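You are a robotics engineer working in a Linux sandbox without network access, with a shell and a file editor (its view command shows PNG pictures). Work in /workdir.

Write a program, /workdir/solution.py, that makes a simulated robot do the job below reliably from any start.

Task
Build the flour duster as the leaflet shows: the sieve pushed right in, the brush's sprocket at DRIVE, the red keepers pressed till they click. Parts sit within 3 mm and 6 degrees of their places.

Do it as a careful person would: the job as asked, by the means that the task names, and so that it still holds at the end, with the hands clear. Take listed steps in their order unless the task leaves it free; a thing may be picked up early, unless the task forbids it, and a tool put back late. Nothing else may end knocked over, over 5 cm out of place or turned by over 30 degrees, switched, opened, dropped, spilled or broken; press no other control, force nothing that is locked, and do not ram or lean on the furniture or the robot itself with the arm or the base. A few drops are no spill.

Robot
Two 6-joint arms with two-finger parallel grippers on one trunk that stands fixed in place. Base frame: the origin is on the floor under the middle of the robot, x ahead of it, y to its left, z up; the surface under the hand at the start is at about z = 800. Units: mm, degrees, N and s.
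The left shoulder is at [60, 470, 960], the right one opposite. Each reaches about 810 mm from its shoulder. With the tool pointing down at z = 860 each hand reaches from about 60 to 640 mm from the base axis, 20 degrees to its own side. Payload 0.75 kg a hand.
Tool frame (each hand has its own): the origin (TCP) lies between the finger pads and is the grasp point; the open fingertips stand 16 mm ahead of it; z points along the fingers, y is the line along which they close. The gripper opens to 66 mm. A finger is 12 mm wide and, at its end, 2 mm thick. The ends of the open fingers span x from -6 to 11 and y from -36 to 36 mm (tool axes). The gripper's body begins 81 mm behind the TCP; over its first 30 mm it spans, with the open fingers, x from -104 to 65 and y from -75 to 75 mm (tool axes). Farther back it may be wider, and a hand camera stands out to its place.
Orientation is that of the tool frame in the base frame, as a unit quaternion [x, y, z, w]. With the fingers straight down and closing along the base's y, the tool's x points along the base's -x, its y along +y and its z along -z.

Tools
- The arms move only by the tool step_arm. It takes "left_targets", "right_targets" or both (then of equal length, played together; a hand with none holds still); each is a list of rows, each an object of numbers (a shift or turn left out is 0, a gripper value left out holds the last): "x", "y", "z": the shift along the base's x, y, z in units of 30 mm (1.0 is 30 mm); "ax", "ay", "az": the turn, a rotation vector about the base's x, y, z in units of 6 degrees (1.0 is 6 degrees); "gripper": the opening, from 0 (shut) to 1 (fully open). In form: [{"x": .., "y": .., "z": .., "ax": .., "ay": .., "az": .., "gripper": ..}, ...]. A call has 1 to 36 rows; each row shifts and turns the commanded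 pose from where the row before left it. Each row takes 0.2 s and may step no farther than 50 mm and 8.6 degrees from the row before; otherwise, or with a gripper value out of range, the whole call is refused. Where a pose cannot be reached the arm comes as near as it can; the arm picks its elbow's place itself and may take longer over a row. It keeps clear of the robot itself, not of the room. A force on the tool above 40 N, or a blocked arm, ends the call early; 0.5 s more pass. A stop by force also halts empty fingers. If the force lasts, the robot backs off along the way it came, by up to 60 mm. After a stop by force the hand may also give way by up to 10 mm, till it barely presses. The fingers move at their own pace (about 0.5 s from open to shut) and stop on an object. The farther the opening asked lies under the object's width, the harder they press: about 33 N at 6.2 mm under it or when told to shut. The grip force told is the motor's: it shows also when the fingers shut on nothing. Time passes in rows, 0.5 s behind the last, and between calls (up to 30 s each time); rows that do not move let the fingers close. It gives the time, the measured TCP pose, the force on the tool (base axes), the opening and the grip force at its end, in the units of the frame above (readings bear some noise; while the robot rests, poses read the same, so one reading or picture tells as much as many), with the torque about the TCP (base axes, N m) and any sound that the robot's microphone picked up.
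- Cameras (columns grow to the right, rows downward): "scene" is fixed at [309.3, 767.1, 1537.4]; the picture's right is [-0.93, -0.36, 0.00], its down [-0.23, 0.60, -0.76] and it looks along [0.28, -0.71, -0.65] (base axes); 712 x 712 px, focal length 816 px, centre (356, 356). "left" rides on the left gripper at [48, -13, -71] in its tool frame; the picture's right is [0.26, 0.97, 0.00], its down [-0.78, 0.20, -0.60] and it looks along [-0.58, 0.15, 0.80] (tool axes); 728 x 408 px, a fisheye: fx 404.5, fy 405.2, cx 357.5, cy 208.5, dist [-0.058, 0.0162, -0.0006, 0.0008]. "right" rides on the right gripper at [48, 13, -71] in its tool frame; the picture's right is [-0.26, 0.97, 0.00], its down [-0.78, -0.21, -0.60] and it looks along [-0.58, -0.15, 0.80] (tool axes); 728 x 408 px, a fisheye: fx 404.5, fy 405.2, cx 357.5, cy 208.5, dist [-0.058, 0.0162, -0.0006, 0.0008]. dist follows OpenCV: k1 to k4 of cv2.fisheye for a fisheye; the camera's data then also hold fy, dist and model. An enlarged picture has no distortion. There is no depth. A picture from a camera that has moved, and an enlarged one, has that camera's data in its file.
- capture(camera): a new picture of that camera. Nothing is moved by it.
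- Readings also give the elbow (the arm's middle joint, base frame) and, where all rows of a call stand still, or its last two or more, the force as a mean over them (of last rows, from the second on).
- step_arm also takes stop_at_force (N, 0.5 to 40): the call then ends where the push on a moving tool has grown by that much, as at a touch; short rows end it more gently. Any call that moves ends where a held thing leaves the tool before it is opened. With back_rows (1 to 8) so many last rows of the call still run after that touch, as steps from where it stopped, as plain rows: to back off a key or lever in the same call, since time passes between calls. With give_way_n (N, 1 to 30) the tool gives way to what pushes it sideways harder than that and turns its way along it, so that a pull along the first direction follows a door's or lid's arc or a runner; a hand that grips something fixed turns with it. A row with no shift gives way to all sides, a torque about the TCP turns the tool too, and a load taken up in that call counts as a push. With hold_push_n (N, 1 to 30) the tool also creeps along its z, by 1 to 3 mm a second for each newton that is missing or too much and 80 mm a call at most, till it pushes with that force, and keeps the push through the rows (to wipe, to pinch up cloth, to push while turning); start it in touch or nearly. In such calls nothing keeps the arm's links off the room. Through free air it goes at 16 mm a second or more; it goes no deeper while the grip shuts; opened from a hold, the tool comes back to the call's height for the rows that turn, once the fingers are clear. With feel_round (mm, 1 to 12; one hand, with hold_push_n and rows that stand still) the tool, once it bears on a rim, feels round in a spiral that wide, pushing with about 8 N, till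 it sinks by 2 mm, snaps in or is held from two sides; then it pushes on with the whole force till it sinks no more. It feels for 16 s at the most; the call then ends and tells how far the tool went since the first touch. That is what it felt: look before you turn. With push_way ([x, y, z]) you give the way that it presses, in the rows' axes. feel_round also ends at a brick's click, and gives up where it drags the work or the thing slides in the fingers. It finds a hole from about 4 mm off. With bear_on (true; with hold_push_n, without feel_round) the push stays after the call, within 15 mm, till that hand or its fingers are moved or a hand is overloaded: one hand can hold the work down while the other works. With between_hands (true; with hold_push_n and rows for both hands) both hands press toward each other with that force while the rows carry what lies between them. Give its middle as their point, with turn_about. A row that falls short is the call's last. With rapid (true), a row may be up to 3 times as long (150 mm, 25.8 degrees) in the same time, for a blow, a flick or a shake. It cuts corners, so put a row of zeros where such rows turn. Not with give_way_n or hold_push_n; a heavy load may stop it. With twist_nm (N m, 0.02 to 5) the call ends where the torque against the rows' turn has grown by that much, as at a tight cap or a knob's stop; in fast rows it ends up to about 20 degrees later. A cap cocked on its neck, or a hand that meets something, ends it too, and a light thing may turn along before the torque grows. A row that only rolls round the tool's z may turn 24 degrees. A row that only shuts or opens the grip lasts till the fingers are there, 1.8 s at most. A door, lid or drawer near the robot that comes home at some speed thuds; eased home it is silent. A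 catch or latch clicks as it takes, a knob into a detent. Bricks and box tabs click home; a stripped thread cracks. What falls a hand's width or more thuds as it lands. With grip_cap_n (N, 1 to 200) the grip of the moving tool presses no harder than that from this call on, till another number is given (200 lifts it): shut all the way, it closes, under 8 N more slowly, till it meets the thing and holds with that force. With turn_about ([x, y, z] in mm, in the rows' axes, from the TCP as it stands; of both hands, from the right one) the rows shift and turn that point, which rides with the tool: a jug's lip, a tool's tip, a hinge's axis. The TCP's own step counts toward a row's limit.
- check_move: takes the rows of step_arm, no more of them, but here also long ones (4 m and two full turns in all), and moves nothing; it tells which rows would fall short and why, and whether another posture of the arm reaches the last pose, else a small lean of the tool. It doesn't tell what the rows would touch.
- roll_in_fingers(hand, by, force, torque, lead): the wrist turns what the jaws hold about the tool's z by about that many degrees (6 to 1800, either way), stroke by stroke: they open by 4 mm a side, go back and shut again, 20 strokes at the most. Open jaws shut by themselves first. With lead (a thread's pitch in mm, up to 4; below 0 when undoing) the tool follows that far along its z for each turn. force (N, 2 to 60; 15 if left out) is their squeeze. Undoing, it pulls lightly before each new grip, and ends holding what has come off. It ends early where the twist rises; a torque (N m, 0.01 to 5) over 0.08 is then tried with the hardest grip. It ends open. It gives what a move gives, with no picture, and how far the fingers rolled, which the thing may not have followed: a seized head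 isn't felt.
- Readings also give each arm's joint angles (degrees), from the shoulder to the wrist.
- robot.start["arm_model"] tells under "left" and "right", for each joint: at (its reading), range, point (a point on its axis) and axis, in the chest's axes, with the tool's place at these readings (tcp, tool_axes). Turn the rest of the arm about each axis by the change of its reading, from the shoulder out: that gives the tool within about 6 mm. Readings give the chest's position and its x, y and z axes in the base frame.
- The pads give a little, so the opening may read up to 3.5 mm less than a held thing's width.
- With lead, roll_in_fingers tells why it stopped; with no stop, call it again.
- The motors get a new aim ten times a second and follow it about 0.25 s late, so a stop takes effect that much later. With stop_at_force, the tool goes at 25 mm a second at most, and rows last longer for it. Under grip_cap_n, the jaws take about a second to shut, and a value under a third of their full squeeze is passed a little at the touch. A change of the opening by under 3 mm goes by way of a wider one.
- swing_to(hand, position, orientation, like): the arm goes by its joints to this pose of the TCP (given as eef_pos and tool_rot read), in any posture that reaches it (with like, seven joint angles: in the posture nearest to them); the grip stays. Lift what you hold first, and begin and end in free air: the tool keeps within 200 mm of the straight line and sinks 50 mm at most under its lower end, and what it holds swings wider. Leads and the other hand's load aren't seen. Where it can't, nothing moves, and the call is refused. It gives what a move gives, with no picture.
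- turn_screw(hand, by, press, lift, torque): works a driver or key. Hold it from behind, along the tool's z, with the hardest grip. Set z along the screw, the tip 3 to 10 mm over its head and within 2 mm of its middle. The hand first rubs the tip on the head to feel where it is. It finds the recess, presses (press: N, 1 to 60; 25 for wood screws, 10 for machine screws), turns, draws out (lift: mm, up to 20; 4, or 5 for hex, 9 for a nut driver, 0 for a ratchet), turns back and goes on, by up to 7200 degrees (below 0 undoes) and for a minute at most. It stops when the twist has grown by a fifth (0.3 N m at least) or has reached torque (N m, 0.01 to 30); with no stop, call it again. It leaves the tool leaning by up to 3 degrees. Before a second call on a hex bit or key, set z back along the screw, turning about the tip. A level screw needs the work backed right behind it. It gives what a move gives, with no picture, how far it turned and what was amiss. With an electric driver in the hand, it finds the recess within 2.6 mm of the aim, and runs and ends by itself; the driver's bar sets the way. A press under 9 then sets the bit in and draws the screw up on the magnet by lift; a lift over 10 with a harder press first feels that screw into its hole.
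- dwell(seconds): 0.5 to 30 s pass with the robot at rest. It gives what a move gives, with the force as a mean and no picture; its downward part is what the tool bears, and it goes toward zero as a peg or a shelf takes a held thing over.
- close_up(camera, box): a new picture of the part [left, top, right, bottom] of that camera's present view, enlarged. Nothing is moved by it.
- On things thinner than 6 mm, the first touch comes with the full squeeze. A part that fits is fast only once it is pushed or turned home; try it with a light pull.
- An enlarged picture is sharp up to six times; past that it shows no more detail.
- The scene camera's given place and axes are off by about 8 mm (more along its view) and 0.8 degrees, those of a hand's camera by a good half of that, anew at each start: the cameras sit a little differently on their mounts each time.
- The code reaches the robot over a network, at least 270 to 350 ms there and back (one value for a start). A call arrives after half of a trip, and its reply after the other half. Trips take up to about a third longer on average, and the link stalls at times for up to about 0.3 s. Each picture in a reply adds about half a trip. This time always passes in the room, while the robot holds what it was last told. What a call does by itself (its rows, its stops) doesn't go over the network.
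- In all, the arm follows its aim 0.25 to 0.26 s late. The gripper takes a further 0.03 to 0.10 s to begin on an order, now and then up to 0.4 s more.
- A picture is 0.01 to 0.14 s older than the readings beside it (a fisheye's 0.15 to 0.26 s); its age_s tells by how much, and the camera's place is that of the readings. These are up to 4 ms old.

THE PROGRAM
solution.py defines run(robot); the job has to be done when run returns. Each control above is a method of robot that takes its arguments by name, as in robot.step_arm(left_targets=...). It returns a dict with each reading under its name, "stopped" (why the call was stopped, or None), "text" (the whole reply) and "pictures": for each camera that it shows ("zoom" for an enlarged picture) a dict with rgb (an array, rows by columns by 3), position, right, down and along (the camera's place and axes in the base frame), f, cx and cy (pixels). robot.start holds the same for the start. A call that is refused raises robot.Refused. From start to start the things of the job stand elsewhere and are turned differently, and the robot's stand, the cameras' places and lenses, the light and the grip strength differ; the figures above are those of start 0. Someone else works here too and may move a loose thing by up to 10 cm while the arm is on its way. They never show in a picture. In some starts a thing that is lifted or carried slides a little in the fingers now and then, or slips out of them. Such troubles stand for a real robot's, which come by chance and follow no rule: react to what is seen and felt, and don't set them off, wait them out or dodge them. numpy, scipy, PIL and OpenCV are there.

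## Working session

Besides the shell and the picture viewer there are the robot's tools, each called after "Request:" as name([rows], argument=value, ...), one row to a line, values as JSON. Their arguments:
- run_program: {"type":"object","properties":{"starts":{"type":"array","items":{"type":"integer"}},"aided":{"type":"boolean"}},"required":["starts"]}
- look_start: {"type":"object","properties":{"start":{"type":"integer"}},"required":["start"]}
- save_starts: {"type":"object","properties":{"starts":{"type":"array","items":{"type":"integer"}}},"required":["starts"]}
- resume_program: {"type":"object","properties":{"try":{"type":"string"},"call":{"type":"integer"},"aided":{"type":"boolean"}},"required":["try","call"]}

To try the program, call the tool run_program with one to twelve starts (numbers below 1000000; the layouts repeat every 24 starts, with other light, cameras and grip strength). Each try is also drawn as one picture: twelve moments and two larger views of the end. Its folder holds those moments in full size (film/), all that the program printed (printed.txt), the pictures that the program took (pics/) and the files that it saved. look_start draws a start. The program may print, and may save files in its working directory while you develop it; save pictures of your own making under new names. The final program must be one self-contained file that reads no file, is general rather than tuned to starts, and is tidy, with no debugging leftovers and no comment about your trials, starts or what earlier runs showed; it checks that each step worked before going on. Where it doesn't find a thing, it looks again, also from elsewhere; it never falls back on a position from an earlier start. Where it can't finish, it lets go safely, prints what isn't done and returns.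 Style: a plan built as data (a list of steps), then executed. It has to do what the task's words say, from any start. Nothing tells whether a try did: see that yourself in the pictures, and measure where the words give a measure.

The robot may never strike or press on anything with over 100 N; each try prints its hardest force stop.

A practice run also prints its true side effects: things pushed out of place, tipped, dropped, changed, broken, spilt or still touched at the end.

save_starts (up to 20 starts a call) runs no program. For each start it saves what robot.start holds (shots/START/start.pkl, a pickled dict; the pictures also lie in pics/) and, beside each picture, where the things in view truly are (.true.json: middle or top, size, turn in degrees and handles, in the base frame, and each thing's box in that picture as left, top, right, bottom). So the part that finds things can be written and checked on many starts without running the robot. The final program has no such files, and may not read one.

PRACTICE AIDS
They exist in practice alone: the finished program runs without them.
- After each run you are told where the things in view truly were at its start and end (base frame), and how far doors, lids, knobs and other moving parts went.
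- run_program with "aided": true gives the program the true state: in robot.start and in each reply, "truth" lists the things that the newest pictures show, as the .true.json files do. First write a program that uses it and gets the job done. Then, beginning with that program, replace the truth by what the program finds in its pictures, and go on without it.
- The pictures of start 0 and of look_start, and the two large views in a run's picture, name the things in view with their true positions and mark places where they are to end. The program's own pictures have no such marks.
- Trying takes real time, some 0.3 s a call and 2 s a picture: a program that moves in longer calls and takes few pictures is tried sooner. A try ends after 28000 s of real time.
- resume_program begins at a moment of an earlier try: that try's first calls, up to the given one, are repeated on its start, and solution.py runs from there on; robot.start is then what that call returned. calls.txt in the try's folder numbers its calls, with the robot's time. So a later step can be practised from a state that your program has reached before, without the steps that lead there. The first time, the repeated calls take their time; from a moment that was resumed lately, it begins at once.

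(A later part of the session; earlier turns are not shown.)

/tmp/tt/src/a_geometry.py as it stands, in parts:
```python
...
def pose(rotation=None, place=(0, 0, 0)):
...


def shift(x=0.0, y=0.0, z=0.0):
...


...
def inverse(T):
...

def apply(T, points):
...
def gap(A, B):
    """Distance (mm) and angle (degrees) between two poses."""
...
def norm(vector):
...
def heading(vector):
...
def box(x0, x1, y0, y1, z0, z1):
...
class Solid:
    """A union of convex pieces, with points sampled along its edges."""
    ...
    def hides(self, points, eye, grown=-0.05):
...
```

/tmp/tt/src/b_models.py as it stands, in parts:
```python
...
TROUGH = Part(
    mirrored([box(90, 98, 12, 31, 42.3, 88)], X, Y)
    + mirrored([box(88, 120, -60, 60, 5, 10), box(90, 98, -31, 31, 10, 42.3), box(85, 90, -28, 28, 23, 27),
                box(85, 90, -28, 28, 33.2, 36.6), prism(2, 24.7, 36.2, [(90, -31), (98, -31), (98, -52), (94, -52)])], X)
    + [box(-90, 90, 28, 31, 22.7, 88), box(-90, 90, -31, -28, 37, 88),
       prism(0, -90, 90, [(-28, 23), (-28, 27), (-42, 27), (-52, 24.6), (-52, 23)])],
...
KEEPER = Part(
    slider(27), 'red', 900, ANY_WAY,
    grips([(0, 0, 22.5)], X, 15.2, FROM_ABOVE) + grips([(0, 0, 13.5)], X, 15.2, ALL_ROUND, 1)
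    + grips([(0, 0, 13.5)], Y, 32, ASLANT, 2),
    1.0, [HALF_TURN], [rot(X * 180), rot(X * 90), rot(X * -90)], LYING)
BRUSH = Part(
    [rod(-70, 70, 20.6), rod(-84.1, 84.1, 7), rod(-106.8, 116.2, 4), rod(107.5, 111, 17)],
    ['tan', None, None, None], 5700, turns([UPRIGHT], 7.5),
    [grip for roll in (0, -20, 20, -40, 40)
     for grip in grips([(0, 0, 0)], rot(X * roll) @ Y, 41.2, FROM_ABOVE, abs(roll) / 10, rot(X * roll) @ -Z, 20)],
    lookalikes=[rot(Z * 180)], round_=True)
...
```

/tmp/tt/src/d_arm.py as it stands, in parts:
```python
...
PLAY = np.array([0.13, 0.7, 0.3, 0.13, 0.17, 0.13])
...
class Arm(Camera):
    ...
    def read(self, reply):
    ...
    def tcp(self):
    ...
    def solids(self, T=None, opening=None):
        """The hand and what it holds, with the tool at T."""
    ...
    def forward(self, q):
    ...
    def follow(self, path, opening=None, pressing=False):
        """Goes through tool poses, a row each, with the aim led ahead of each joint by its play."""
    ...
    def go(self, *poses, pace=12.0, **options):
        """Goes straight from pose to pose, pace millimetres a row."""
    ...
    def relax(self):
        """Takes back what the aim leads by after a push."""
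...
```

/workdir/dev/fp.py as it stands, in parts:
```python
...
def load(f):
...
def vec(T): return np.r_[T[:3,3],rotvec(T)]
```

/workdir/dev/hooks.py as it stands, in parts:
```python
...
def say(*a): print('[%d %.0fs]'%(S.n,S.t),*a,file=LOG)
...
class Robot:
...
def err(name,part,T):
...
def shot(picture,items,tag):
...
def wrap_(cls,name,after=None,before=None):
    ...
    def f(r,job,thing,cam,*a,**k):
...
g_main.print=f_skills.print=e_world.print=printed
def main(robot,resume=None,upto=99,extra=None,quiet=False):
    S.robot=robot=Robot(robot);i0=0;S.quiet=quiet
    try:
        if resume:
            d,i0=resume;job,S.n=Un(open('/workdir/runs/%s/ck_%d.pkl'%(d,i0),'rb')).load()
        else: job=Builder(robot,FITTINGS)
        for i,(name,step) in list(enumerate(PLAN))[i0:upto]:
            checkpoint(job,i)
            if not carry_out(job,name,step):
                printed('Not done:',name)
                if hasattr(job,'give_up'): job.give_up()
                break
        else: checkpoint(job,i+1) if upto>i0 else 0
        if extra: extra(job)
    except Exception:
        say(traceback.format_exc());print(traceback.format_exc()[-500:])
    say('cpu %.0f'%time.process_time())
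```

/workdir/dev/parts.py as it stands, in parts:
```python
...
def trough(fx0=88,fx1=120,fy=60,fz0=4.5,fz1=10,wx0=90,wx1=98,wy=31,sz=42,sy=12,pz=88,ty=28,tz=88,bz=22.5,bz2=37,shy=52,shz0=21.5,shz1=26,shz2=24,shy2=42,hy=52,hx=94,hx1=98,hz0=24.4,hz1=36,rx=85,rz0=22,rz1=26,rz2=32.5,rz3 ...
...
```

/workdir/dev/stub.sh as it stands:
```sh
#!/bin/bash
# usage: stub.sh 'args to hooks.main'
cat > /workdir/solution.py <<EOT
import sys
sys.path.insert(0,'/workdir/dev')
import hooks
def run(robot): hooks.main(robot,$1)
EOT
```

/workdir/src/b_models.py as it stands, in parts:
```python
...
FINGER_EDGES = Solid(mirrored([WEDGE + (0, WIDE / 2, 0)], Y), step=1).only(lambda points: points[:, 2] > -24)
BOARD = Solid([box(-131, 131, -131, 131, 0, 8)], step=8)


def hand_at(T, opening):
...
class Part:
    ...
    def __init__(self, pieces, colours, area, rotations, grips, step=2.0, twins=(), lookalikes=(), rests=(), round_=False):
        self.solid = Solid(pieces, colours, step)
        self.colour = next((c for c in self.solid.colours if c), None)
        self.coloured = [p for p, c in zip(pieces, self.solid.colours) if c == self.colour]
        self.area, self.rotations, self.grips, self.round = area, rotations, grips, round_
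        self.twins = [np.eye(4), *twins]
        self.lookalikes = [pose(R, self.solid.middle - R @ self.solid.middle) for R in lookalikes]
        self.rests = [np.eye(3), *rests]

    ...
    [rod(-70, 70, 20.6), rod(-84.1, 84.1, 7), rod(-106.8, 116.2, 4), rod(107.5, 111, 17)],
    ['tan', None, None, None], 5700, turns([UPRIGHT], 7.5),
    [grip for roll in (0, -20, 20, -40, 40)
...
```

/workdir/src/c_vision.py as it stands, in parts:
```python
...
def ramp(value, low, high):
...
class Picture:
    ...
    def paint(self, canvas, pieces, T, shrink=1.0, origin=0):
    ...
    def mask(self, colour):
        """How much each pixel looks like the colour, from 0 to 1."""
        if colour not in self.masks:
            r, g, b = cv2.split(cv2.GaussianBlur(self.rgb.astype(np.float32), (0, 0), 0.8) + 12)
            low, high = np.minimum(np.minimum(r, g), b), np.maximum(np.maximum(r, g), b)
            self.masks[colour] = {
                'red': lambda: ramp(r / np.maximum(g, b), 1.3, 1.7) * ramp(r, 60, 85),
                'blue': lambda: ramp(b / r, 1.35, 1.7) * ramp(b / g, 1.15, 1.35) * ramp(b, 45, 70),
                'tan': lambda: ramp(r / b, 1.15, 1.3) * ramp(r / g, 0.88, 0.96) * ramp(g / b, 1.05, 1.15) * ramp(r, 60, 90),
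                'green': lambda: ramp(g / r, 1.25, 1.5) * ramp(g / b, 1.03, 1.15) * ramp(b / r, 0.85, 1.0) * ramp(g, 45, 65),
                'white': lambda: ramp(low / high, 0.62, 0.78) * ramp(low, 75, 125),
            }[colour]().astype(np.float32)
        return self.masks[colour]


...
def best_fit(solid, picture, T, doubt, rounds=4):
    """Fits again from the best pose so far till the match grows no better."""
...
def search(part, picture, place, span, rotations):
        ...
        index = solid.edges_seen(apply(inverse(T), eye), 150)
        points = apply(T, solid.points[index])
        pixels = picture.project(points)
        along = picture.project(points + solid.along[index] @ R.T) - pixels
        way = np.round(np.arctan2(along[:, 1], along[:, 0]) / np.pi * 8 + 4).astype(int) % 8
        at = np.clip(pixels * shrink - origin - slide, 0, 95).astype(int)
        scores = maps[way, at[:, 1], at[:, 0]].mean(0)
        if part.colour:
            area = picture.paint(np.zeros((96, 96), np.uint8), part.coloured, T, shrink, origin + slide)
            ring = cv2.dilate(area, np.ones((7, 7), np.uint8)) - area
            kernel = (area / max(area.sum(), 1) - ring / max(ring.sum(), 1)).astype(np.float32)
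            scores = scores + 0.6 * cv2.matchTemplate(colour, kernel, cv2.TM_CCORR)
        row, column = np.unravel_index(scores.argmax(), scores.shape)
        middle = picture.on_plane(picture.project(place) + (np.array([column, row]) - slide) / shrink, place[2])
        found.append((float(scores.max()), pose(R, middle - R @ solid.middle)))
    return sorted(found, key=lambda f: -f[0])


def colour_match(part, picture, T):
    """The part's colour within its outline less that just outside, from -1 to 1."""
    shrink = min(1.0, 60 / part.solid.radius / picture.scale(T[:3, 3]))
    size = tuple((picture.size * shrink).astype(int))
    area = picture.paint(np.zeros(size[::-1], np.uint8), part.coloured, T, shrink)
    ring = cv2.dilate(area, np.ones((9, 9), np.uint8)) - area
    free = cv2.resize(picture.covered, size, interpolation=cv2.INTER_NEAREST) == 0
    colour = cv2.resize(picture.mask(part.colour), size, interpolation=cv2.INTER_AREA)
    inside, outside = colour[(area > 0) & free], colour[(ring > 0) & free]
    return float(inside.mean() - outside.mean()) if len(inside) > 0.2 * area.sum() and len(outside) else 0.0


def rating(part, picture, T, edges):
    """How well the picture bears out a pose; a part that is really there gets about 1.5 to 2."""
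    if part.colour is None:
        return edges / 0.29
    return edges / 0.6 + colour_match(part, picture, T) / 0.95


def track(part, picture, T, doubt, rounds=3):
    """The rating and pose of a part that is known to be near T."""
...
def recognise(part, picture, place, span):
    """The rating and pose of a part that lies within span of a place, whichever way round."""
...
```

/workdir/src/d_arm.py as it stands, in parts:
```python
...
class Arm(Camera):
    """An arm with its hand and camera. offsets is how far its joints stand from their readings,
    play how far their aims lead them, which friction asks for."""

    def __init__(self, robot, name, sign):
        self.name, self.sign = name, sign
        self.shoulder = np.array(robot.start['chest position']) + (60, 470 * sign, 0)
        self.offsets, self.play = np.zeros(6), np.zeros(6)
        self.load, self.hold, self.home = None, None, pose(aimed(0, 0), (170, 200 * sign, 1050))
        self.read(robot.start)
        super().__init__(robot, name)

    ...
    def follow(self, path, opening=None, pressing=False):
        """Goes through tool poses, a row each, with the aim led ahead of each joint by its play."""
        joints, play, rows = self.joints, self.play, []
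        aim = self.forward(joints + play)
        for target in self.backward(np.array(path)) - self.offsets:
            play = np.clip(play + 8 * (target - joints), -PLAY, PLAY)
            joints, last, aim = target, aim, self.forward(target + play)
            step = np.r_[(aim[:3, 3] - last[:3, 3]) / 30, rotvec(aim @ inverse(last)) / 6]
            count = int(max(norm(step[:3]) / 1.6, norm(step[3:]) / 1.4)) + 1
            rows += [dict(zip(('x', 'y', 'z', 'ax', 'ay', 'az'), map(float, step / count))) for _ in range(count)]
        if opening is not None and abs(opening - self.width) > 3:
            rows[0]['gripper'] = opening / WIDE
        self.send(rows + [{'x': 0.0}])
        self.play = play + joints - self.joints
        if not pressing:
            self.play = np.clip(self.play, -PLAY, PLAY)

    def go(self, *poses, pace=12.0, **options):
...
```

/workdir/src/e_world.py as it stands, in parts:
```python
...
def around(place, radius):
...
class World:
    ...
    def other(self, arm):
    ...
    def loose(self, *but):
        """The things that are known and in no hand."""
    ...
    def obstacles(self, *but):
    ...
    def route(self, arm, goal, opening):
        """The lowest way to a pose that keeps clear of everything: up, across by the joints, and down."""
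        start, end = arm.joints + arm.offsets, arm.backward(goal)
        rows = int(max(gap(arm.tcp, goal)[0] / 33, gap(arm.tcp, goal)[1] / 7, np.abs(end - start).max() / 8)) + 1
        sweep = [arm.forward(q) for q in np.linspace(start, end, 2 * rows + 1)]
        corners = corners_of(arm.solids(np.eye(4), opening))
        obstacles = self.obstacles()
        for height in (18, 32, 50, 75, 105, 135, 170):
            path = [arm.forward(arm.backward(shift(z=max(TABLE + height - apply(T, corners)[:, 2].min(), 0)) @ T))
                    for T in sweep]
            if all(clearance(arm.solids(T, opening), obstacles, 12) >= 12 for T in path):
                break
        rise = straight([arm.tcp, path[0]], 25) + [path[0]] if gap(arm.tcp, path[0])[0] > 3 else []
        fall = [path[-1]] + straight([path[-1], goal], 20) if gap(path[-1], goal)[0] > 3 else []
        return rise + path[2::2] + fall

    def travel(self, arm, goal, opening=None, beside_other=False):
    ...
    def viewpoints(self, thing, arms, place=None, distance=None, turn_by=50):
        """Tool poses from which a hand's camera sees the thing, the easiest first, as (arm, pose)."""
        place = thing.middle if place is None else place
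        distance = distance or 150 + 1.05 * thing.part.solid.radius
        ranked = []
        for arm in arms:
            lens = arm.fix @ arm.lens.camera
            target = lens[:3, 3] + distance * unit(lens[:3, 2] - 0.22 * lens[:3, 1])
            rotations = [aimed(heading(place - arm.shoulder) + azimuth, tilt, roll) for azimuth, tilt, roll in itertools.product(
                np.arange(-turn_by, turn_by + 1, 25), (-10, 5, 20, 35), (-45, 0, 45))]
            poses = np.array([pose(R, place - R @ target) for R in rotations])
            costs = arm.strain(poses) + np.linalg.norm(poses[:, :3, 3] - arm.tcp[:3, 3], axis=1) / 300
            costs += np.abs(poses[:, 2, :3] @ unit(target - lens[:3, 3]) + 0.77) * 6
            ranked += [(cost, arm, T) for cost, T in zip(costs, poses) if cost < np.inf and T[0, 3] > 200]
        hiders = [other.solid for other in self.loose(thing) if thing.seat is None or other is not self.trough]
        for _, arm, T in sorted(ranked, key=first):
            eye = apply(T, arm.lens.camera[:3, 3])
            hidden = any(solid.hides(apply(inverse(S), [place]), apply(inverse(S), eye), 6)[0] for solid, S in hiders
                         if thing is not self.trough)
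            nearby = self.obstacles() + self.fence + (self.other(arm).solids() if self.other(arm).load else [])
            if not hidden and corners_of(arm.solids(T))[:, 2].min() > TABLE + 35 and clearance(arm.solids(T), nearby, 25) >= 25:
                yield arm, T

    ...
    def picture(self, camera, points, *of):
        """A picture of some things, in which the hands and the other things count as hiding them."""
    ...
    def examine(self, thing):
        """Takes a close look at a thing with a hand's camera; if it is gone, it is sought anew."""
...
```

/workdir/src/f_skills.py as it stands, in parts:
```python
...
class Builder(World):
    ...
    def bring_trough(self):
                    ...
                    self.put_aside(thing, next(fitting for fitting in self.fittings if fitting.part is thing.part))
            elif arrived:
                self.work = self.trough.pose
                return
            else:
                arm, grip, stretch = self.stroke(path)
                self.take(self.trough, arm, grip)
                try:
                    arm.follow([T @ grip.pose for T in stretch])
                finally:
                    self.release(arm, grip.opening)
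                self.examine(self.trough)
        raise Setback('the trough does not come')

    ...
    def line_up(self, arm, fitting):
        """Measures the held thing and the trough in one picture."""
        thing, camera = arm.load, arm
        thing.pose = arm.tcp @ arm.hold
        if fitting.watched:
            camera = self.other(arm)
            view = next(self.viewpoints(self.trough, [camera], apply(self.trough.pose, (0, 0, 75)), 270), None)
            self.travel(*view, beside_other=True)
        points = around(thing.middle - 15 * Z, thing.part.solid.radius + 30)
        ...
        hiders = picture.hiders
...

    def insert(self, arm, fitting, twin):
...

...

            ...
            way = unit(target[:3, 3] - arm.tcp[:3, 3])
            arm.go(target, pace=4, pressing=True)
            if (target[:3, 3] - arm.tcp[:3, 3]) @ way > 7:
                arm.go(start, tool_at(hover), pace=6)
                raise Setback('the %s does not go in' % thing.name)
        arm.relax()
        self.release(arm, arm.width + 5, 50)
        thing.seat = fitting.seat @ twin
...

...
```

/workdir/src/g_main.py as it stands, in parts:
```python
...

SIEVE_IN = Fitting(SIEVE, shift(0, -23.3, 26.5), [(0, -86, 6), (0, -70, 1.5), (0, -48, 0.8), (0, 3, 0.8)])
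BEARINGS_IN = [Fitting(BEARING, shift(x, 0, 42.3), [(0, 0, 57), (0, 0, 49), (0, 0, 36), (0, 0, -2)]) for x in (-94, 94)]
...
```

View /tmp/m.png

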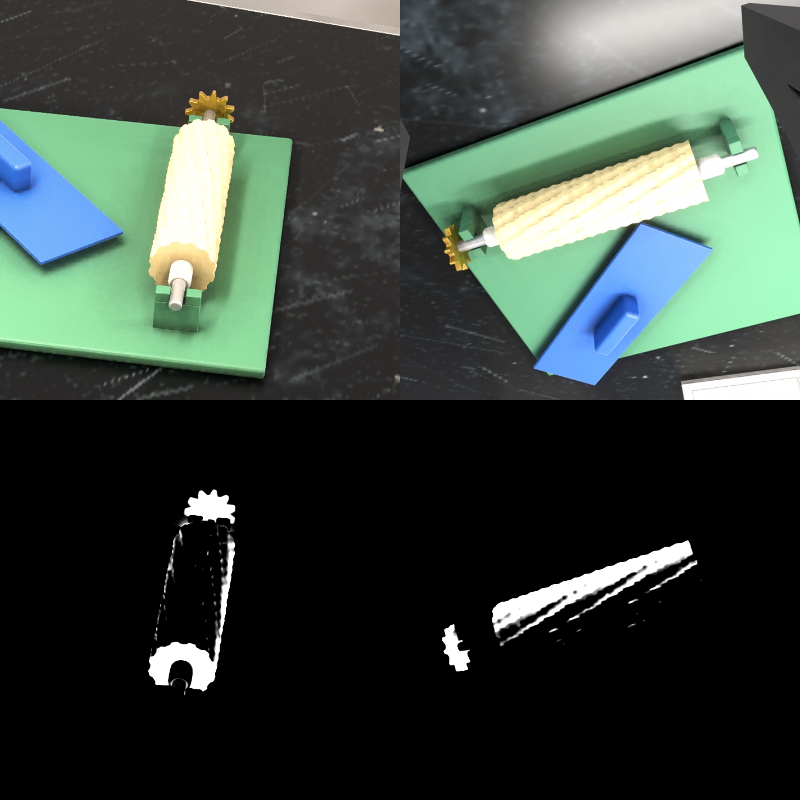

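```bash
cd /workdir; python - <<'EOF'
import re
def sub(f,a,b,n=1):
    s=open(f).read();assert a in s,(f,a);open(f,'w').write(s.replace(a,b,n))
sub('src/b_models.py',"""        self.coloured = [p for p, c in zip(pieces, self.solid.colours) if c == self.colour]
""","""        self.coloured = {colour: [p for p, c in zip(pieces, self.solid.colours) if c == colour]
                         for colour in self.solid.colours if colour}
""")
sub('src/b_models.py',"['tan', None, None, None]","['tan', None, None, 'gold']")
sub('src/b_models.py',"BOARD = Solid([box(-131, 131, -131, 131, 0, 8)], step=8)\n","BOARD = Solid([box(-131, 131, -131, 131, 0, 8)], step=8)\nBOARD_WITH_RESTS = Solid([box(-131, 131, -131, 131, 0, 36)], step=8)\n")
sub('src/c_vision.py',"""                'tan': lambda: ramp(r / b, 1.15, 1.3) * ramp(r / g, 0.88, 0.96) * ramp(g / b, 1.05, 1.15) * ramp(r, 60, 90),
""","""                'tan': lambda: np.maximum(ramp(np.minimum(r, g), 250, 260), ramp(r / b, 1.15, 1.3) * ramp(r / g, 0.88, 0.96)
                                          * ramp(g / b, 1.05, 1.15) * ramp(r, 60, 90)),
                'gold': lambda: ramp(r / b, 1.6, 2.1) * ramp(g / b, 1.3, 1.6) * ramp(r / g, 0.95, 1.05),
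""")
sub('src/c_vision.py',"area = picture.paint(np.zeros((96, 96), np.uint8), part.coloured, T,","area = picture.paint(np.zeros((96, 96), np.uint8), part.coloured[part.colour], T,")
sub('src/c_vision.py','''def colour_match(part, picture, T):
    """The part's colour within its outline less that just outside, from -1 to 1."""''','''def colour_match(part, picture, T, name):
    """One of the part's colours within its outline less that just outside, from -1 to 1."""''')
sub('src/c_vision.py',"np.uint8), part.coloured, T, shrink)","np.uint8), part.coloured[name], T, shrink)")
sub('src/c_vision.py',"colour = cv2.resize(picture.mask(part.colour), size","colour = cv2.resize(picture.mask(name), size")
sub('src/c_vision.py',"    return edges / 0.6 + colour_match(part, picture, T) / 0.95\n","    return edges / 0.6 + sum(colour_match(part, picture, T, name) * (1.05 if name == part.colour else 0.5)\n                             for name in part.coloured)\n")

sub('src/d_arm.py',"self.offsets, self.play = np.zeros(6), np.zeros(6)","self.offsets, self.play, self.push = np.zeros((3, 6))")
sub('src/d_arm.py',"    play how far their aims lead them, which friction asks for.\"\"\"","    play how far their aims lead them against friction, and push how much farther to press.\"\"\"")
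sub('src/d_arm.py',"""                self.play = np.zeros(6)
""","""                self.play, self.push = np.zeros((2, 6))
""")
sub('src/d_arm.py','''        """Goes through tool poses, a row each, with the aim led ahead of each joint by its play."""
        joints, play, rows = self.joints, self.play, []
        aim = self.forward(joints + play)
''','''        """Goes through tool poses, a row each, with the aim led ahead of each joint by its play.
        While it is pressing, what each move falls short by is added to the push."""
        joints, play, rows = self.joints, self.play, []
        aim = self.forward(joints + play + self.push)
        if not pressing:
            self.push = np.zeros(6)
''')
sub('src/d_arm.py',"self.forward(target + play)","self.forward(target + play + self.push)")
sub('src/d_arm.py',"""        self.play = play + joints - self.joints
        if not pressing:
            self.play = np.clip(self.play, -PLAY, PLAY)
""","""        lead = play + joints - self.joints
        self.play = np.clip(lead, -PLAY, PLAY)
        self.push = self.push + pressing * (lead - self.play)
""")
sub('src/e_world.py',"""        obstacles = self.obstacles()
        for height""","""        obstacles = [thing.solid for thing in self.loose()] + [(BOARD_WITH_RESTS, T) for T in self.boards]
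        for height""")
sub('src/e_world.py',"""        for _, arm, T in sorted(ranked, key=first):
            eye = apply(T, arm.lens.camera[:3, 3])
            hidden = any(solid.hides(apply(inverse(S), [place]), apply(inverse(S), eye), 6)[0] for solid, S in hiders
                         if thing is not self.trough)
            nearby = self.obstacles() + self.fence + (self.other(arm).solids() if self.other(arm).load else [])
""","""        for _, arm, T in sorted(ranked, key=first):
            eye = apply(T, arm.lens.camera[:3, 3])
            busy = self.other(arm).solids() if self.other(arm).load else []
            hidden = any(solid.hides(apply(inverse(S), [place]), apply(inverse(S), eye), 6)[0]
                         for solid, S in (busy[2:3] if thing is self.trough else hiders))
            nearby = self.obstacles() + self.fence + busy
""")
sub('src/f_skills.py',"""                    arm.follow([T @ grip.pose for T in stretch])
                finally:
""","""                    arm.follow([T @ grip.pose for T in stretch], pressing=True)
                    for _ in range(2):
                        if max(gap(arm.tcp, stretch[-1] @ grip.pose)) > 4:
                            arm.go(stretch[-1] @ grip.pose, pressing=True)
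                    arm.relax()
                finally:
""")
sub('src/f_skills.py',"""            view = next(self.viewpoints(self.trough, [camera], apply(self.trough.pose, (0, 0, 75)), 270), None)
""","""            view = next(self.viewpoints(self.trough, [camera], (thing.middle + self.trough.middle) / 2, 290, 75))
""")
sub('src/f_skills.py',"""            arm.go(target, pace=4, pressing=True)
            if (target""","""            arm.go(target, pace=4, pressing=True)
            if fitting.part is KEEPER and offset is pushes[-1]:
                for _ in range(3):
                    if 'click' not in arm.reply['text']:
                        arm.go(shift(z=-7) @ arm.tcp, pace=3, pressing=True)
            elif (target""")
sub('src/g_main.py',"(0, -48, 0.8), (0, 3, 0.8)])","(0, -48, 0.8), (0, 3, 0.8)], True)")
sub('src/g_main.py',"[(0, -86, 6), (0, -70, 1.5), (0, -48, 0.8), (0, 3, 0.8)]","[(0, -86, 9), (0, -70, 4.5), (0, -48, 3.8), (0, 3, 3.8)]")
EOF
cat > dev/x1.py <<'EOF'
from hooks import *
import hooks
def after_insert(r,job,arm,f,tw):
    p=job.picture(arm,around(apply(job.trough.pose@f.seat,f.part.solid.middle),f.part.solid.radius+40),*job.things)
    p.hiders=[]
    thing=[t for t in job.things if t.seat is not None and t.part is f.part and norm(t.seat[:3,3]-f.seat[:3,3])<1][0]
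    def both(p,tag):
        Tt,e=best_fit(TROUGH.solid,p,job.trough.pose,(3,3,1,1))
        p.hiders=[(TROUGH.solid,Tt)]
        Ts,e2=best_fit(f.part.solid,p,Tt@thing.seat,(3,3,2,2))
        say(tag,thing.name,'%.2f %.2f'%(e,e2),vec(inverse(Tt@thing.seat)@Ts),'trough',vec(inverse(job.trough.pose)@Tt),err('trough',TROUGH,Tt),err(thing.name,f.part,Ts))
        shot(p,[(TROUGH.solid,Tt),(f.part.solid,Ts)],tag)
    both(p,'after')
    v=next(job.viewpoints(job.trough,[job.left],thing.middle,220),None)
    if v:
        job.travel(*v);p=job.picture(job.left,around(thing.middle,f.part.solid.radius+30),*job.things);both(p,'view')
wrap_(Builder,'insert',after_insert)
def own(job,arm,f):
    if f.watched:
        p=job.picture(arm,around(arm.tcp[:3,3],200),arm.load,job.trough);shot(p,[(arm.load.part.solid,arm.tcp@arm.hold),job.trough.solid],'own')
wrap_(Builder,'line_up',None,own)
def begin(job): job.examine(job.trough)
EOF
python - <<'EOF'
s=open('/workdir/dev/hooks.py').read()
s=s.replace("extra=None,quiet=False):","extra=None,quiet=False,begin=None):").replace("        for i,(name,step) in list(enumerate","        if begin: begin(job)\n        for i,(name,step) in list(enumerate")
open('/workdir/dev/hooks.py','w').write(s)
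EOF
cat > /tmp/a.py <<'EOF'
sys=__import__('sys');sys.path.insert(0,'/workdir/dev')
from fp import *
for n in ('032','043','046','061'):
    p,it=load('/workdir/runs/014_start10/fits/%s_spot_brush.pkl'%n)
    T=it[0][1]
    s,T=recognise(BRUSH,p,apply(T,BRUSH.solid.middle),30)
    print(n,s,heading(T[:,0]),[colour_match(BRUSH,p,T,c) for c in BRUSH.coloured],track(BRUSH,p,T@BRUSH.lookalikes[0],(2,6,2,2))[0])
EOF
python /tmp/a.py; dev/stub.sh "resume=('014_start13',5),begin=__import__('x1').begin"
```

```text
032 1.7298693587382634 -81.61632312784222 [0.80040043592453, 0.39321160316467285] 1.4034802634889882
043 1.9286705374717714 -81.89272414094843 [0.8779072165489197, 0.46679064631462097] 1.1904761016368868
046 1.6959615359703701 -81.64533067293114 [0.8743355870246887, 0.23967009782791138] 1.1571880479653678
061 0.4715697181721529 98.02822598685736 [0.37319615483283997, 0.0] 0.4348327507575353
```

Request:
resume_program(try="014_start13", call=126, aided=true)

```text
start 13: the program ran to its end; ended at 259 s after 0 calls; force stops 0; side effects: none; picture: runs/017_start13/film.png
truly, at the start (base frame, mm): flour duster trough middle [666.0, 27.0, 844.0], turned -81.0 degrees; sieve drawer middle [708.0, 380.0, 824.0], turned 96.0 degrees; shaft bearing middle [484.0, 145.0, 809.0], turned -90.0 degrees; shaft bearing middle [486.0, 76.0, 809.0], turned 60.0 degrees; brush roller middle [536.0, -263.0, 833.0], turned -89.0 degrees; duster lid middle [663.0, -313.0, 824.0], turned -83.0 degrees; bearing keeper middle [449.0, 418.0, 813.0], turned -151.0 degrees; bearing keeper middle [540.0, 300.0, 821.0], turned -33.0 degrees; green parts board middle [640.0, 320.0, 808.0], turned -90.0 degrees
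truly, at the end (base frame, mm): flour duster trough middle [401.0, 53.0, 844.0], turned -145.0 degrees; sieve drawer middle [708.0, 380.0, 824.0], turned 96.0 degrees; shaft bearing middle [442.0, 245.0, 809.0], turned -121.0 degrees; shaft bearing middle [442.0, 314.0, 809.0], turned 75.0 degrees; brush roller middle [536.0, -263.0, 833.0], turned -89.0 degrees; duster lid middle [663.0, -313.0, 824.0], turned -83.0 degrees; bearing keeper middle [449.0, 418.0, 813.0], turned -151.0 degrees; bearing keeper middle [540.0, 300.0, 821.0], turned -33.0 degrees; green fittings board middle [610.0, -257.0, 818.0], turned -89.0 degrees
el
    arm.follow(self.route(arm, goal, max(opening or 0, arm.width)), opening)
    ~~~~~~~~~~^^^^^^^^^^^^^^^^^^^^^^^^^^^^^^^^^^^^^^^^^^^^^^^^^^^^^^^^^^^^^^
  File "/workdir/dev/hooks.py", line 48, in g
    t=time.process_time();r=f(*a,**k)
                            ~^^^^^^^^
  File "/workdir/runs/017_start13/src/d_arm.py", line 138, in follow
    aim = self.forward(joints + play + self.push)
                                       ^^^^^^^^^
AttributeError: 'Arm' object has no attribute 'push'
```

```bash
cd /workdir; sed -i 's/^def begin(job): job.examine(job.trough)/def begin(job):\n    for a in job.arms: a.push=np.zeros(6)\n    job.examine(job.trough)/' dev/x1.py
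```

```text
(no output)
```

Request:
resume_program(try="014_start13", call=126, aided=true)

```text
start 13: the program ran to its end; ended at 1368 s after 722 calls; force stops 0; side effects: none; picture: runs/018_start13/film.png
truly, at the start (base frame, mm): flour duster trough middle [666.0, 27.0, 844.0], turned -81.0 degrees; sieve drawer middle [708.0, 380.0, 824.0], turned 96.0 degrees; shaft bearing middle [484.0, 145.0, 809.0], turned -90.0 degrees; shaft bearing middle [486.0, 76.0, 809.0], turned 60.0 degrees; brush roller middle [536.0, -263.0, 833.0], turned -89.0 degrees; duster lid middle [663.0, -313.0, 824.0], turned -83.0 degrees; bearing keeper middle [449.0, 418.0, 813.0], turned -151.0 degrees; bearing keeper middle [540.0, 300.0, 821.0], turned -33.0 degrees; green parts board middle [640.0, 320.0, 808.0], turned -90.0 degrees
truly, at the end (base frame, mm): flour duster trough middle [401.0, 53.0, 844.0], turned -145.0 degrees; sieve drawer middle [388.0, 73.0, 837.0], turned -145.0 degrees; shaft bearing middle [324.0, -1.0, 851.0], turned -145.0 degrees; shaft bearing middle [478.0, 107.0, 851.0], turned 35.0 degrees; brush roller middle [376.0, -137.0, 820.0], turned -135.0 degrees; duster lid middle [665.0, -313.0, 824.0], turned -83.0 degrees; bearing keeper middle [449.0, 418.0, 813.0], turned -151.0 degrees; bearing keeper middle [540.0, 300.0, 821.0], turned -33.0 degrees; green fittings board middle [613.0, -257.0, 818.0], turned -89.0 degrees
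truly, parts that move: dial turns from 0 (shut) to 355 (open) degrees: 0 at the start, 0 to 0 on the way, 0 at the end
seat the bearing opposite DRIVE: the bearing does not go in
seat the bearing opposite DRIVE: the bearing does not go in
lay the brush in: the brush cannot be brought into a good grip
lay the brush in: the brush cannot be brought into a good grip
lay the brush in: the brush cannot be brought into a good grip
lay the brush in: the brush cannot be brought into a good grip
lay the brush in: the brush cannot be brought into a good grip
lay the brush in: the brush cannot be brought into a good grip
Not done: lay the brush in
```

```bash
cd /workdir; awk '/== step 8/{c=1} {print; if(c){n++; if(n>26) exit}}' runs/018_start13/trace.txt | cut -c1-190
```

```text
[128 260s] spot trough right 1.57 (400.0 54.0 -1.1 y-145.3 t0.4) err [-0.9  1.2 -1.1] y-0 tilt 0 1.4s
[128 260s] == step 5 push the sieve in
[131 269s] spot sieve left 1.72 (706.2 380.2 16.9 y95.9 t0.5) err [-1.7  0.2 -0.1] y-0 tilt 0 0.9s
[131 269s] move_aside 0.5s
[131 269s] take sieve left w32 pad [  0. -28.   9.] tilt 37 q [-10.  53.  56.  17.  36. -27.]
[133 273s] refine sieve left 1.39 (706.2 380.0 17.5 y96.1 t0.5) err [-1.8  0.   0.5] y0 tilt 0 0.3s
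[140 283s]   settle 6 [ 0.9 -0.8  1.  -0.1 -0.2 -0.1] (0.8, 3)
[144 288s]   settle 3 [ 1.1 -0.2  0.4 -0.2 -0.4  0.1] (0.8, 1.0, 3)
[145 290s]   took w 31.5
[146 291s] set_down sieve (335.3 420.2 -0.5 y-60.0 t0.0) q [ -0.  23. 118. -18.  73. 161.]
[148 298s] hold sieve 0.49 w31.5 moved [-4.5  2.7  2.4  1.7 -0.1 -0.3] err [-0.7 -2.6  1.1] y-1 tilt 5
[149 301s]   settle 1 [ 0.8  0.9 -0.3 -0.1  0.3 -0.3] (2, 3, 3)
[155 312s] spot sieve left 1.85 (333.8 425.5 0.6 y-59.4 t0.7) err [-1.1  0.5  0.6] y-0 tilt 0 0.8s
[155 312s] take sieve left w32 pad [  0. -38.   9.] tilt 1 q [-15.   2. 140.   0.  38. -45.]
[157 316s] refine sieve left 1.98 (334.8 425.8 -0.9 y-59.9 t0.5) err [-0.3  0.8 -0.9] y-1 tilt 0 0.2s
[162 323s]   settle 4 [-0.6 -0.4 -0.8  0.2 -0.1 -0. ] (0.8, 3)
[164 326s]   settle 1 [ 0.1  0.6  0.4 -0.2 -0.   0.1] (0.8, 1.0, 3)
[165 328s]   took w 31.2
[166 329s] insert sieve q [-50.  32.  84.  -0.  63.   5.]
[169 336s]   settle 2 [-1.1  0.2 -2.8 -0.1 -0.4  0.1] (2, 3, 3)
[172 340s] hold sieve 0.50 w31.2 moved [ 0.5  1.9 -2.  -0.6  6.2 -0.7] err [-0.2  0.4  0.5] y-0 tilt 5
[172 340s] line_up trough moved [-0.5 -0.8 -0.1  0.   0.   0.1] err [-1.6  1.5 -0.1] y-0 tilt 0
[173 343s]   settle 1 [ 0.2  0.1  1.2 -0.1  0.  -0.3] (1.5, 3, 3)
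[180 352s]   settle 6 [-0.2  0.1  0.   0.2 -0.2  0.2] (0.4, 1.2)
[181 354s]   push lag [-1.7  1.4  0. ] F [-4.4, 5.9, 0.0] w 31.2
[182 358s]   push lag [ 0.1 -2.3 -0.9] F [-10.2, 14.4, 6.4] w 31.2
[186 363s] after sieve 0.39 0.49 [-0.1  0.7  1.1 -0.3 -0.9 -0.2] trough [ 0.7  2.1  0.4 -0.1  0.   0.1] err [-0.9 -0.7  0.3] y-0 tilt 0 err [-0.6 -2.1 -2.1] y-0 tilt 0
[189 369s] view sieve 0.46 0.42 [-1.1  2.4 -0.1  1.3 -1.5  0.3] trough [ 0.3  2.   0.5 -0.1 -0.1 -0. ] err [-0.6 -0.4  0.3] y-0 tilt 0 err [ 1.4 -2.4 -3.2] y0 tilt 0
[189 369s] == step 6 seat the bearing opposite DRIVE
[191 373s] spot bearing left 1.98 (440.5 314.3 1.4 y74.9 t0.5) err [-1.4  0.3  1.5] y-0 tilt 0 2.6s
[191 373s] take bearing left w15 pad [0.  0.  7.5] tilt 7 q [-23.  21. 111.   1.  41.  -8.]
[193 378s] refine bearing left 2.19 (441.3 313.7 0.8 y74.7 t0.1) err [-0.7 -0.3  0.9] y-0 tilt 0 0.5s
[195 382s]   settle 1 [ 0.6  0.2  0.2 -0.5 -0.1 -0. ] (0.8, 3)
[198 386s]   settle 2 [-0.3 -0.2 -0.2  0.  -0.1 -0.2] (0.8, 1.0, 3)
[199 387s]   took w 14.3
[200 389s] insert bearing q [-40.  41.  67.  -2.  65.  16.]
[204 396s]   settle 3 [ 1.2  1.2 -0.  -0.  -0.  -0.3] (2, 3, 3)
[205 396s] hold bearing 0.61 w14.3 moved [-0.2  0.5 -0.8 -0.1  0.6 -1.3] err [-1.2 -1.2  1.2] y-0 tilt 0
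[205 396s] line_up trough moved [ 0.5  2.1  0.2 -0.  -0.2  0.1] err [-0.7 -0.6  0.4] y-0 tilt 0
[206 399s]   settle 1 [ 0.4  0.   2.4  0.2 -0.2 -0. ] (1.5, 3, 3)
[213 408s]   settle 6 [ 0.6 -0.9  1.   0.1  0.1 -0.3] (0.4, 1.2)
[214 410s]   push lag [-0.4  0.6 -7.1] F [-1.2, 1.0, 12.5] w 14.3
[215 411s] PRINT seat the bearing opposite DRIVE: the bearing does not go in
[217 413s] insert bearing q [-40.  41.  67.  -3.  65.  17.]
[219 416s] hold bearing 0.60 w14.3 moved [ 0.  -0.2  0.1  0.  -0.   0.3] err [-0.7 -0.6  0.9] y-0 tilt 0
[219 416s] line_up trough moved [ 0.5 -3.1  2.1 -0.2  0.3  0.4] err [-2.5  1.   2. ] y0 tilt 0
[220 418s]   settle 1 [ 0.3 -0.4 -1.  -0.2 -0.3  0.1] (1.5, 3, 3)
[223 422s]   settle 2 [-0.  -0.1  0.2  0.5  0.3  0. ] (0.4, 1.2)
[224 424s]   push lag [-0.1 -0.  -8.6] F [4.5, -3.0, 12.1] w 14.3
[225 426s] PRINT seat the bearing opposite DRIVE: the bearing does not go in
[227 428s] insert bearing q [-40.  40.  68.  -2.  65.  16.]
[229 429s] hold bearing 0.59 w14.3 moved [0.3 0.4 0.4 0.  0.1 0.2] err [-0.4 -0.5  0.6] y-0 tilt 0
[229 429s] line_up trough moved [-0.   0.4  3.4 -1.1 -0.7  0.1] err [-2.2  0.6  6.5] y0 tilt 0
[230 432s]   settle 1 [-0.7  0.9  0.2 -0.1 -0.2 -0.2] (1.5, 3, 3)
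[237 441s]   settle 6 [ 1.  -0.5  2.5  0.2  0.1  0.3] (0.4, 1.2)
[238 443s]   push lag [ 0.2 -0.2 -1.7] F [0.8, -1.3, 1.8] w 14.3
[239 446s]   push lag [-0.7  0.9 -4.2] F [2.5, -1.5, 3.9] w 14.3
[243 450s] after bearing 0.47 0.59 [-0.  -0.1  0.4 -0.2 -0.1 -0.1] trough [-1.1  1.8 -5.8  0.8  0.5 -0.7] err [-1.1  0.2  0.7] y-0 tilt 0 err [-0.8 -0.3  1.3] y-0 tilt 0
[245 454s] view bearing 0.45 0.61 [-0.9  0.7  3.  -1.2  0.1 -0.5] trough [-2.4  2.6 -8.9  0.5  0.7 -0.4] err [ 0.5  0.  -2.5] y0 tilt 0 err [-0.7  0.1  1. ] y-0 tilt 0
[245 454s] == step 7 seat the bearing at DRIVE
[247 457s] spot bearing left 2.04 (441.0 245.9 1.3 y58.5 t0.3) err [-1.1  1.   1.4] y-1 tilt 0 2.5s
[247 457s] take bearing left w15 pad [0.  0.  7.5] tilt 8 q [-30.  25. 104.  -0.  43.   1.]
[249 462s] refine bearing left 2.07 (441.0 245.4 1.3 y58.5 t0.2) err [-0.9  0.4  1.4] y-1 tilt 0 0.3s
[252 467s]   settle 1 [ 0.4  0.3 -0.3 -0.1  0.  -0.2] (0.8, 1.0, 3)
[253 468s]   took w 14.2
[254 470s] insert bearing q [-61.  38.  69.   0.  66.  -6.]
[258 478s]   settle 3 [-0.2 -1.1 -1.5  0.1 -0.3 -0. ] (2, 3, 3)
[259 478s] hold bearing 0.58 w14.2 moved [-0.6  0.5 -0.4 -0.1  0.7 -0.4] err [-0.7 -1.2  1.9] y-0 tilt 2
[259 478s] line_up trough moved [-0.4  0.3 -4.1  0.3  0.9 -0.5] err [-1.3 -0.1  3.9] y-0 tilt 0
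[260 481s]   settle 1 [-0.6  1.2  2.  -0.2  0.1  0.1] (1.5, 3, 3)
[267 490s]   settle 6 [-0.2  0.7  0.  -0.3 -0.2 -0.1] (0.4, 1.2)
[268 492s]   push lag [-0.6 -0.4 -2.1] F [1.2, -0.8, 3.1] w 14.2
[269 495s]   push lag [-0.6 -0.1 -1.8] F [1.4, -1.7, 4.0] w 14.2
[273 499s] after bearing 0.48 0.59 [-0.3 -1.2 -0.5 -1.5  0.  -0.3] trough [-0.1 -1.1 -1.9 -0.7 -0.2 -0.1] err [-1.4  0.5  2. ] y-0 tilt 0 err [-1.1 -0.3  1.7] y-0 tilt 0
[275 502s] view bearing 0.57 0.55 [-0.3  0.7  0.9 -0.2 -0.3 -0.2] trough [-0.1  1.7 -3.5  0.9 -0.3 -0.2] err [-0.5 -0.7  0.3] y-0 tilt 0 err [-1.4  0.1  1.6] y-0 tilt 0
[275 502s] == step 8 lay the brush in
[278 509s] spot brush right 1.86 (534.3 -259.8 32.8 y-88.6 t0.3) err [-1.5 -1.8 -0.2] y0 tilt 11 1.1s
[278 509s] move_aside 0.7s
[278 509s] take brush right w41 pad [0. 0. 0.] tilt 0 q [ 24.  40.  71.   0.  69. -67.]
[280 515s] refine brush right 1.69 (532.9 -260.8 32.6 y-88.7 t0.6) err [-3.  -2.8 -0.5] y0 tilt 11 0.2s
[283 520s]   settle 2 [ 0.1  0.4 -1.   0.2 -0.1 -0.1] (0.8, 3)
[287 525s]   settle 3 [0.7 1.5 2.5 0.1 0.1 0.2] (0.8, 1.0, 3)
[288 527s]   took w 39.9
[289 528s] set_down brush (373.3 -136.7 20.6 y-135.0 t0.0) q [47. 30. 91.  0. 59.  1.]
[291 532s] hold brush 0.48 w39.9 moved [ 1.5 -0.  -0.5 -2.5  0.3  0.2] err [-5.1 -2.5 -0.8] y-0 tilt 9
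[292 534s]   settle 1 [-0.7 -0.9 -0.1  0.   0.   0.3] (2, 3, 3)
[298 543s] spot brush right 1.85 (376.3 -136.2 20.8 y-135.3 t0.3) err [-2.2 -0.7  0.7] y-0 tilt 11 1.3s
[298 543s] move_aside 0.6s
[298 543s] take brush right w41 pad [0. 0. 0.] tilt 0 q [47. 31. 91. -0. 58.  2.]
[300 548s] refine brush right 1.85 (374.8 -136.6 20.0 y-135.3 t0.6) err [-3.8 -1.1 -0.1] y-0 tilt 11 0.2s
[306 556s]   settle 5 [ 0.5 -0.4 -1.7 -0.1 -0.1 -0. ] (0.8, 3)
[310 561s]   settle 3 [ 1.2  0.3 -0.5  0.1  0.2 -0. ] (0.8, 1.0, 3)
[311 563s]   took w 39.5
[312 565s] set_down brush (373.3 -136.7 20.6 y-135.0 t0.0) q [47. 31. 91.  0. 58.  2.]
[314 566s] hold brush 0.49 w39.5 moved [ 1.2  0.3  0.3  0.1 -0.3 -0.1] err [-5. -2.  0.] y-0 tilt 11
[315 568s]   settle 1 [ 0.4 -0.4  2.3  0.3  0.3  0.3] (2, 3, 3)
[321 577s] spot brush right 1.90 (376.0 -135.6 20.7 y-135.1 t0.3) err [-2.6 -1.1  0.7] y-0 tilt 11 1.2s
[321 577s] move_aside 0.7s
[321 577s] take brush right w41 pad [0. 0. 0.] tilt 0 q [47. 31. 90. -0. 58.  2.]
[323 581s] refine brush right 1.86 (374.6 -136.0 19.8 y-135.1 t0.6) err [-4.  -1.5 -0.2] y-0 tilt 11 0.1s
[326 587s]   took w 39.8
[327 588s] set_down brush (373.3 -136.7 20.6 y-135.0 t0.0) q [47. 30. 91. -0. 59.  2.]
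```

```bash
cd /workdir; f=runs/018_start13/fits; ls $f | head -40 | tr '\n' ' '; python mont.py /tmp/m.png 3 520 $f/172_lineup.jpg $f/186_after.jpg $f/189_view.jpg $f/205_lineup.jpg $f/219_lineup.jpg $f/259_lineup.jpg $f/243_after.jpg $f/245_view.jpg $f/275_view.jpg
```

```text
128_spot_trough.jpg 128_spot_trough.pkl 131_spot_sieve.jpg 131_spot_sieve.pkl 133_refine_sieve.jpg 133_refine_sieve.pkl 148_hold_sieve.jpg 148_hold_sieve.pkl 155_spot_sieve.jpg 155_spot_sieve.pkl 157_refine_sieve.jpg 157_refine_sieve.pkl 170_own.jpg 170_own.pkl 172_hold_sieve.jpg 172_hold_sieve.pkl 172_lineup.jpg 172_lineup.pkl 186_after.jpg 186_after.pkl 189_view.jpg 189_view.pkl 191_spot_bearing.jpg 191_spot_bearing.pkl 193_refine_bearing.jpg 193_refine_bearing.pkl 205_hold_bearing.jpg 205_hold_bearing.pkl 205_lineup.jpg 205_lineup.pkl 219_hold_bearing.jpg 219_hold_bearing.pkl 219_lineup.jpg 219_lineup.pkl 229_hold_bearing.jpg 229_hold_bearing.pkl 229_lineup.jpg 229_lineup.pkl 243_after.jpg 243_after.pkl 
```

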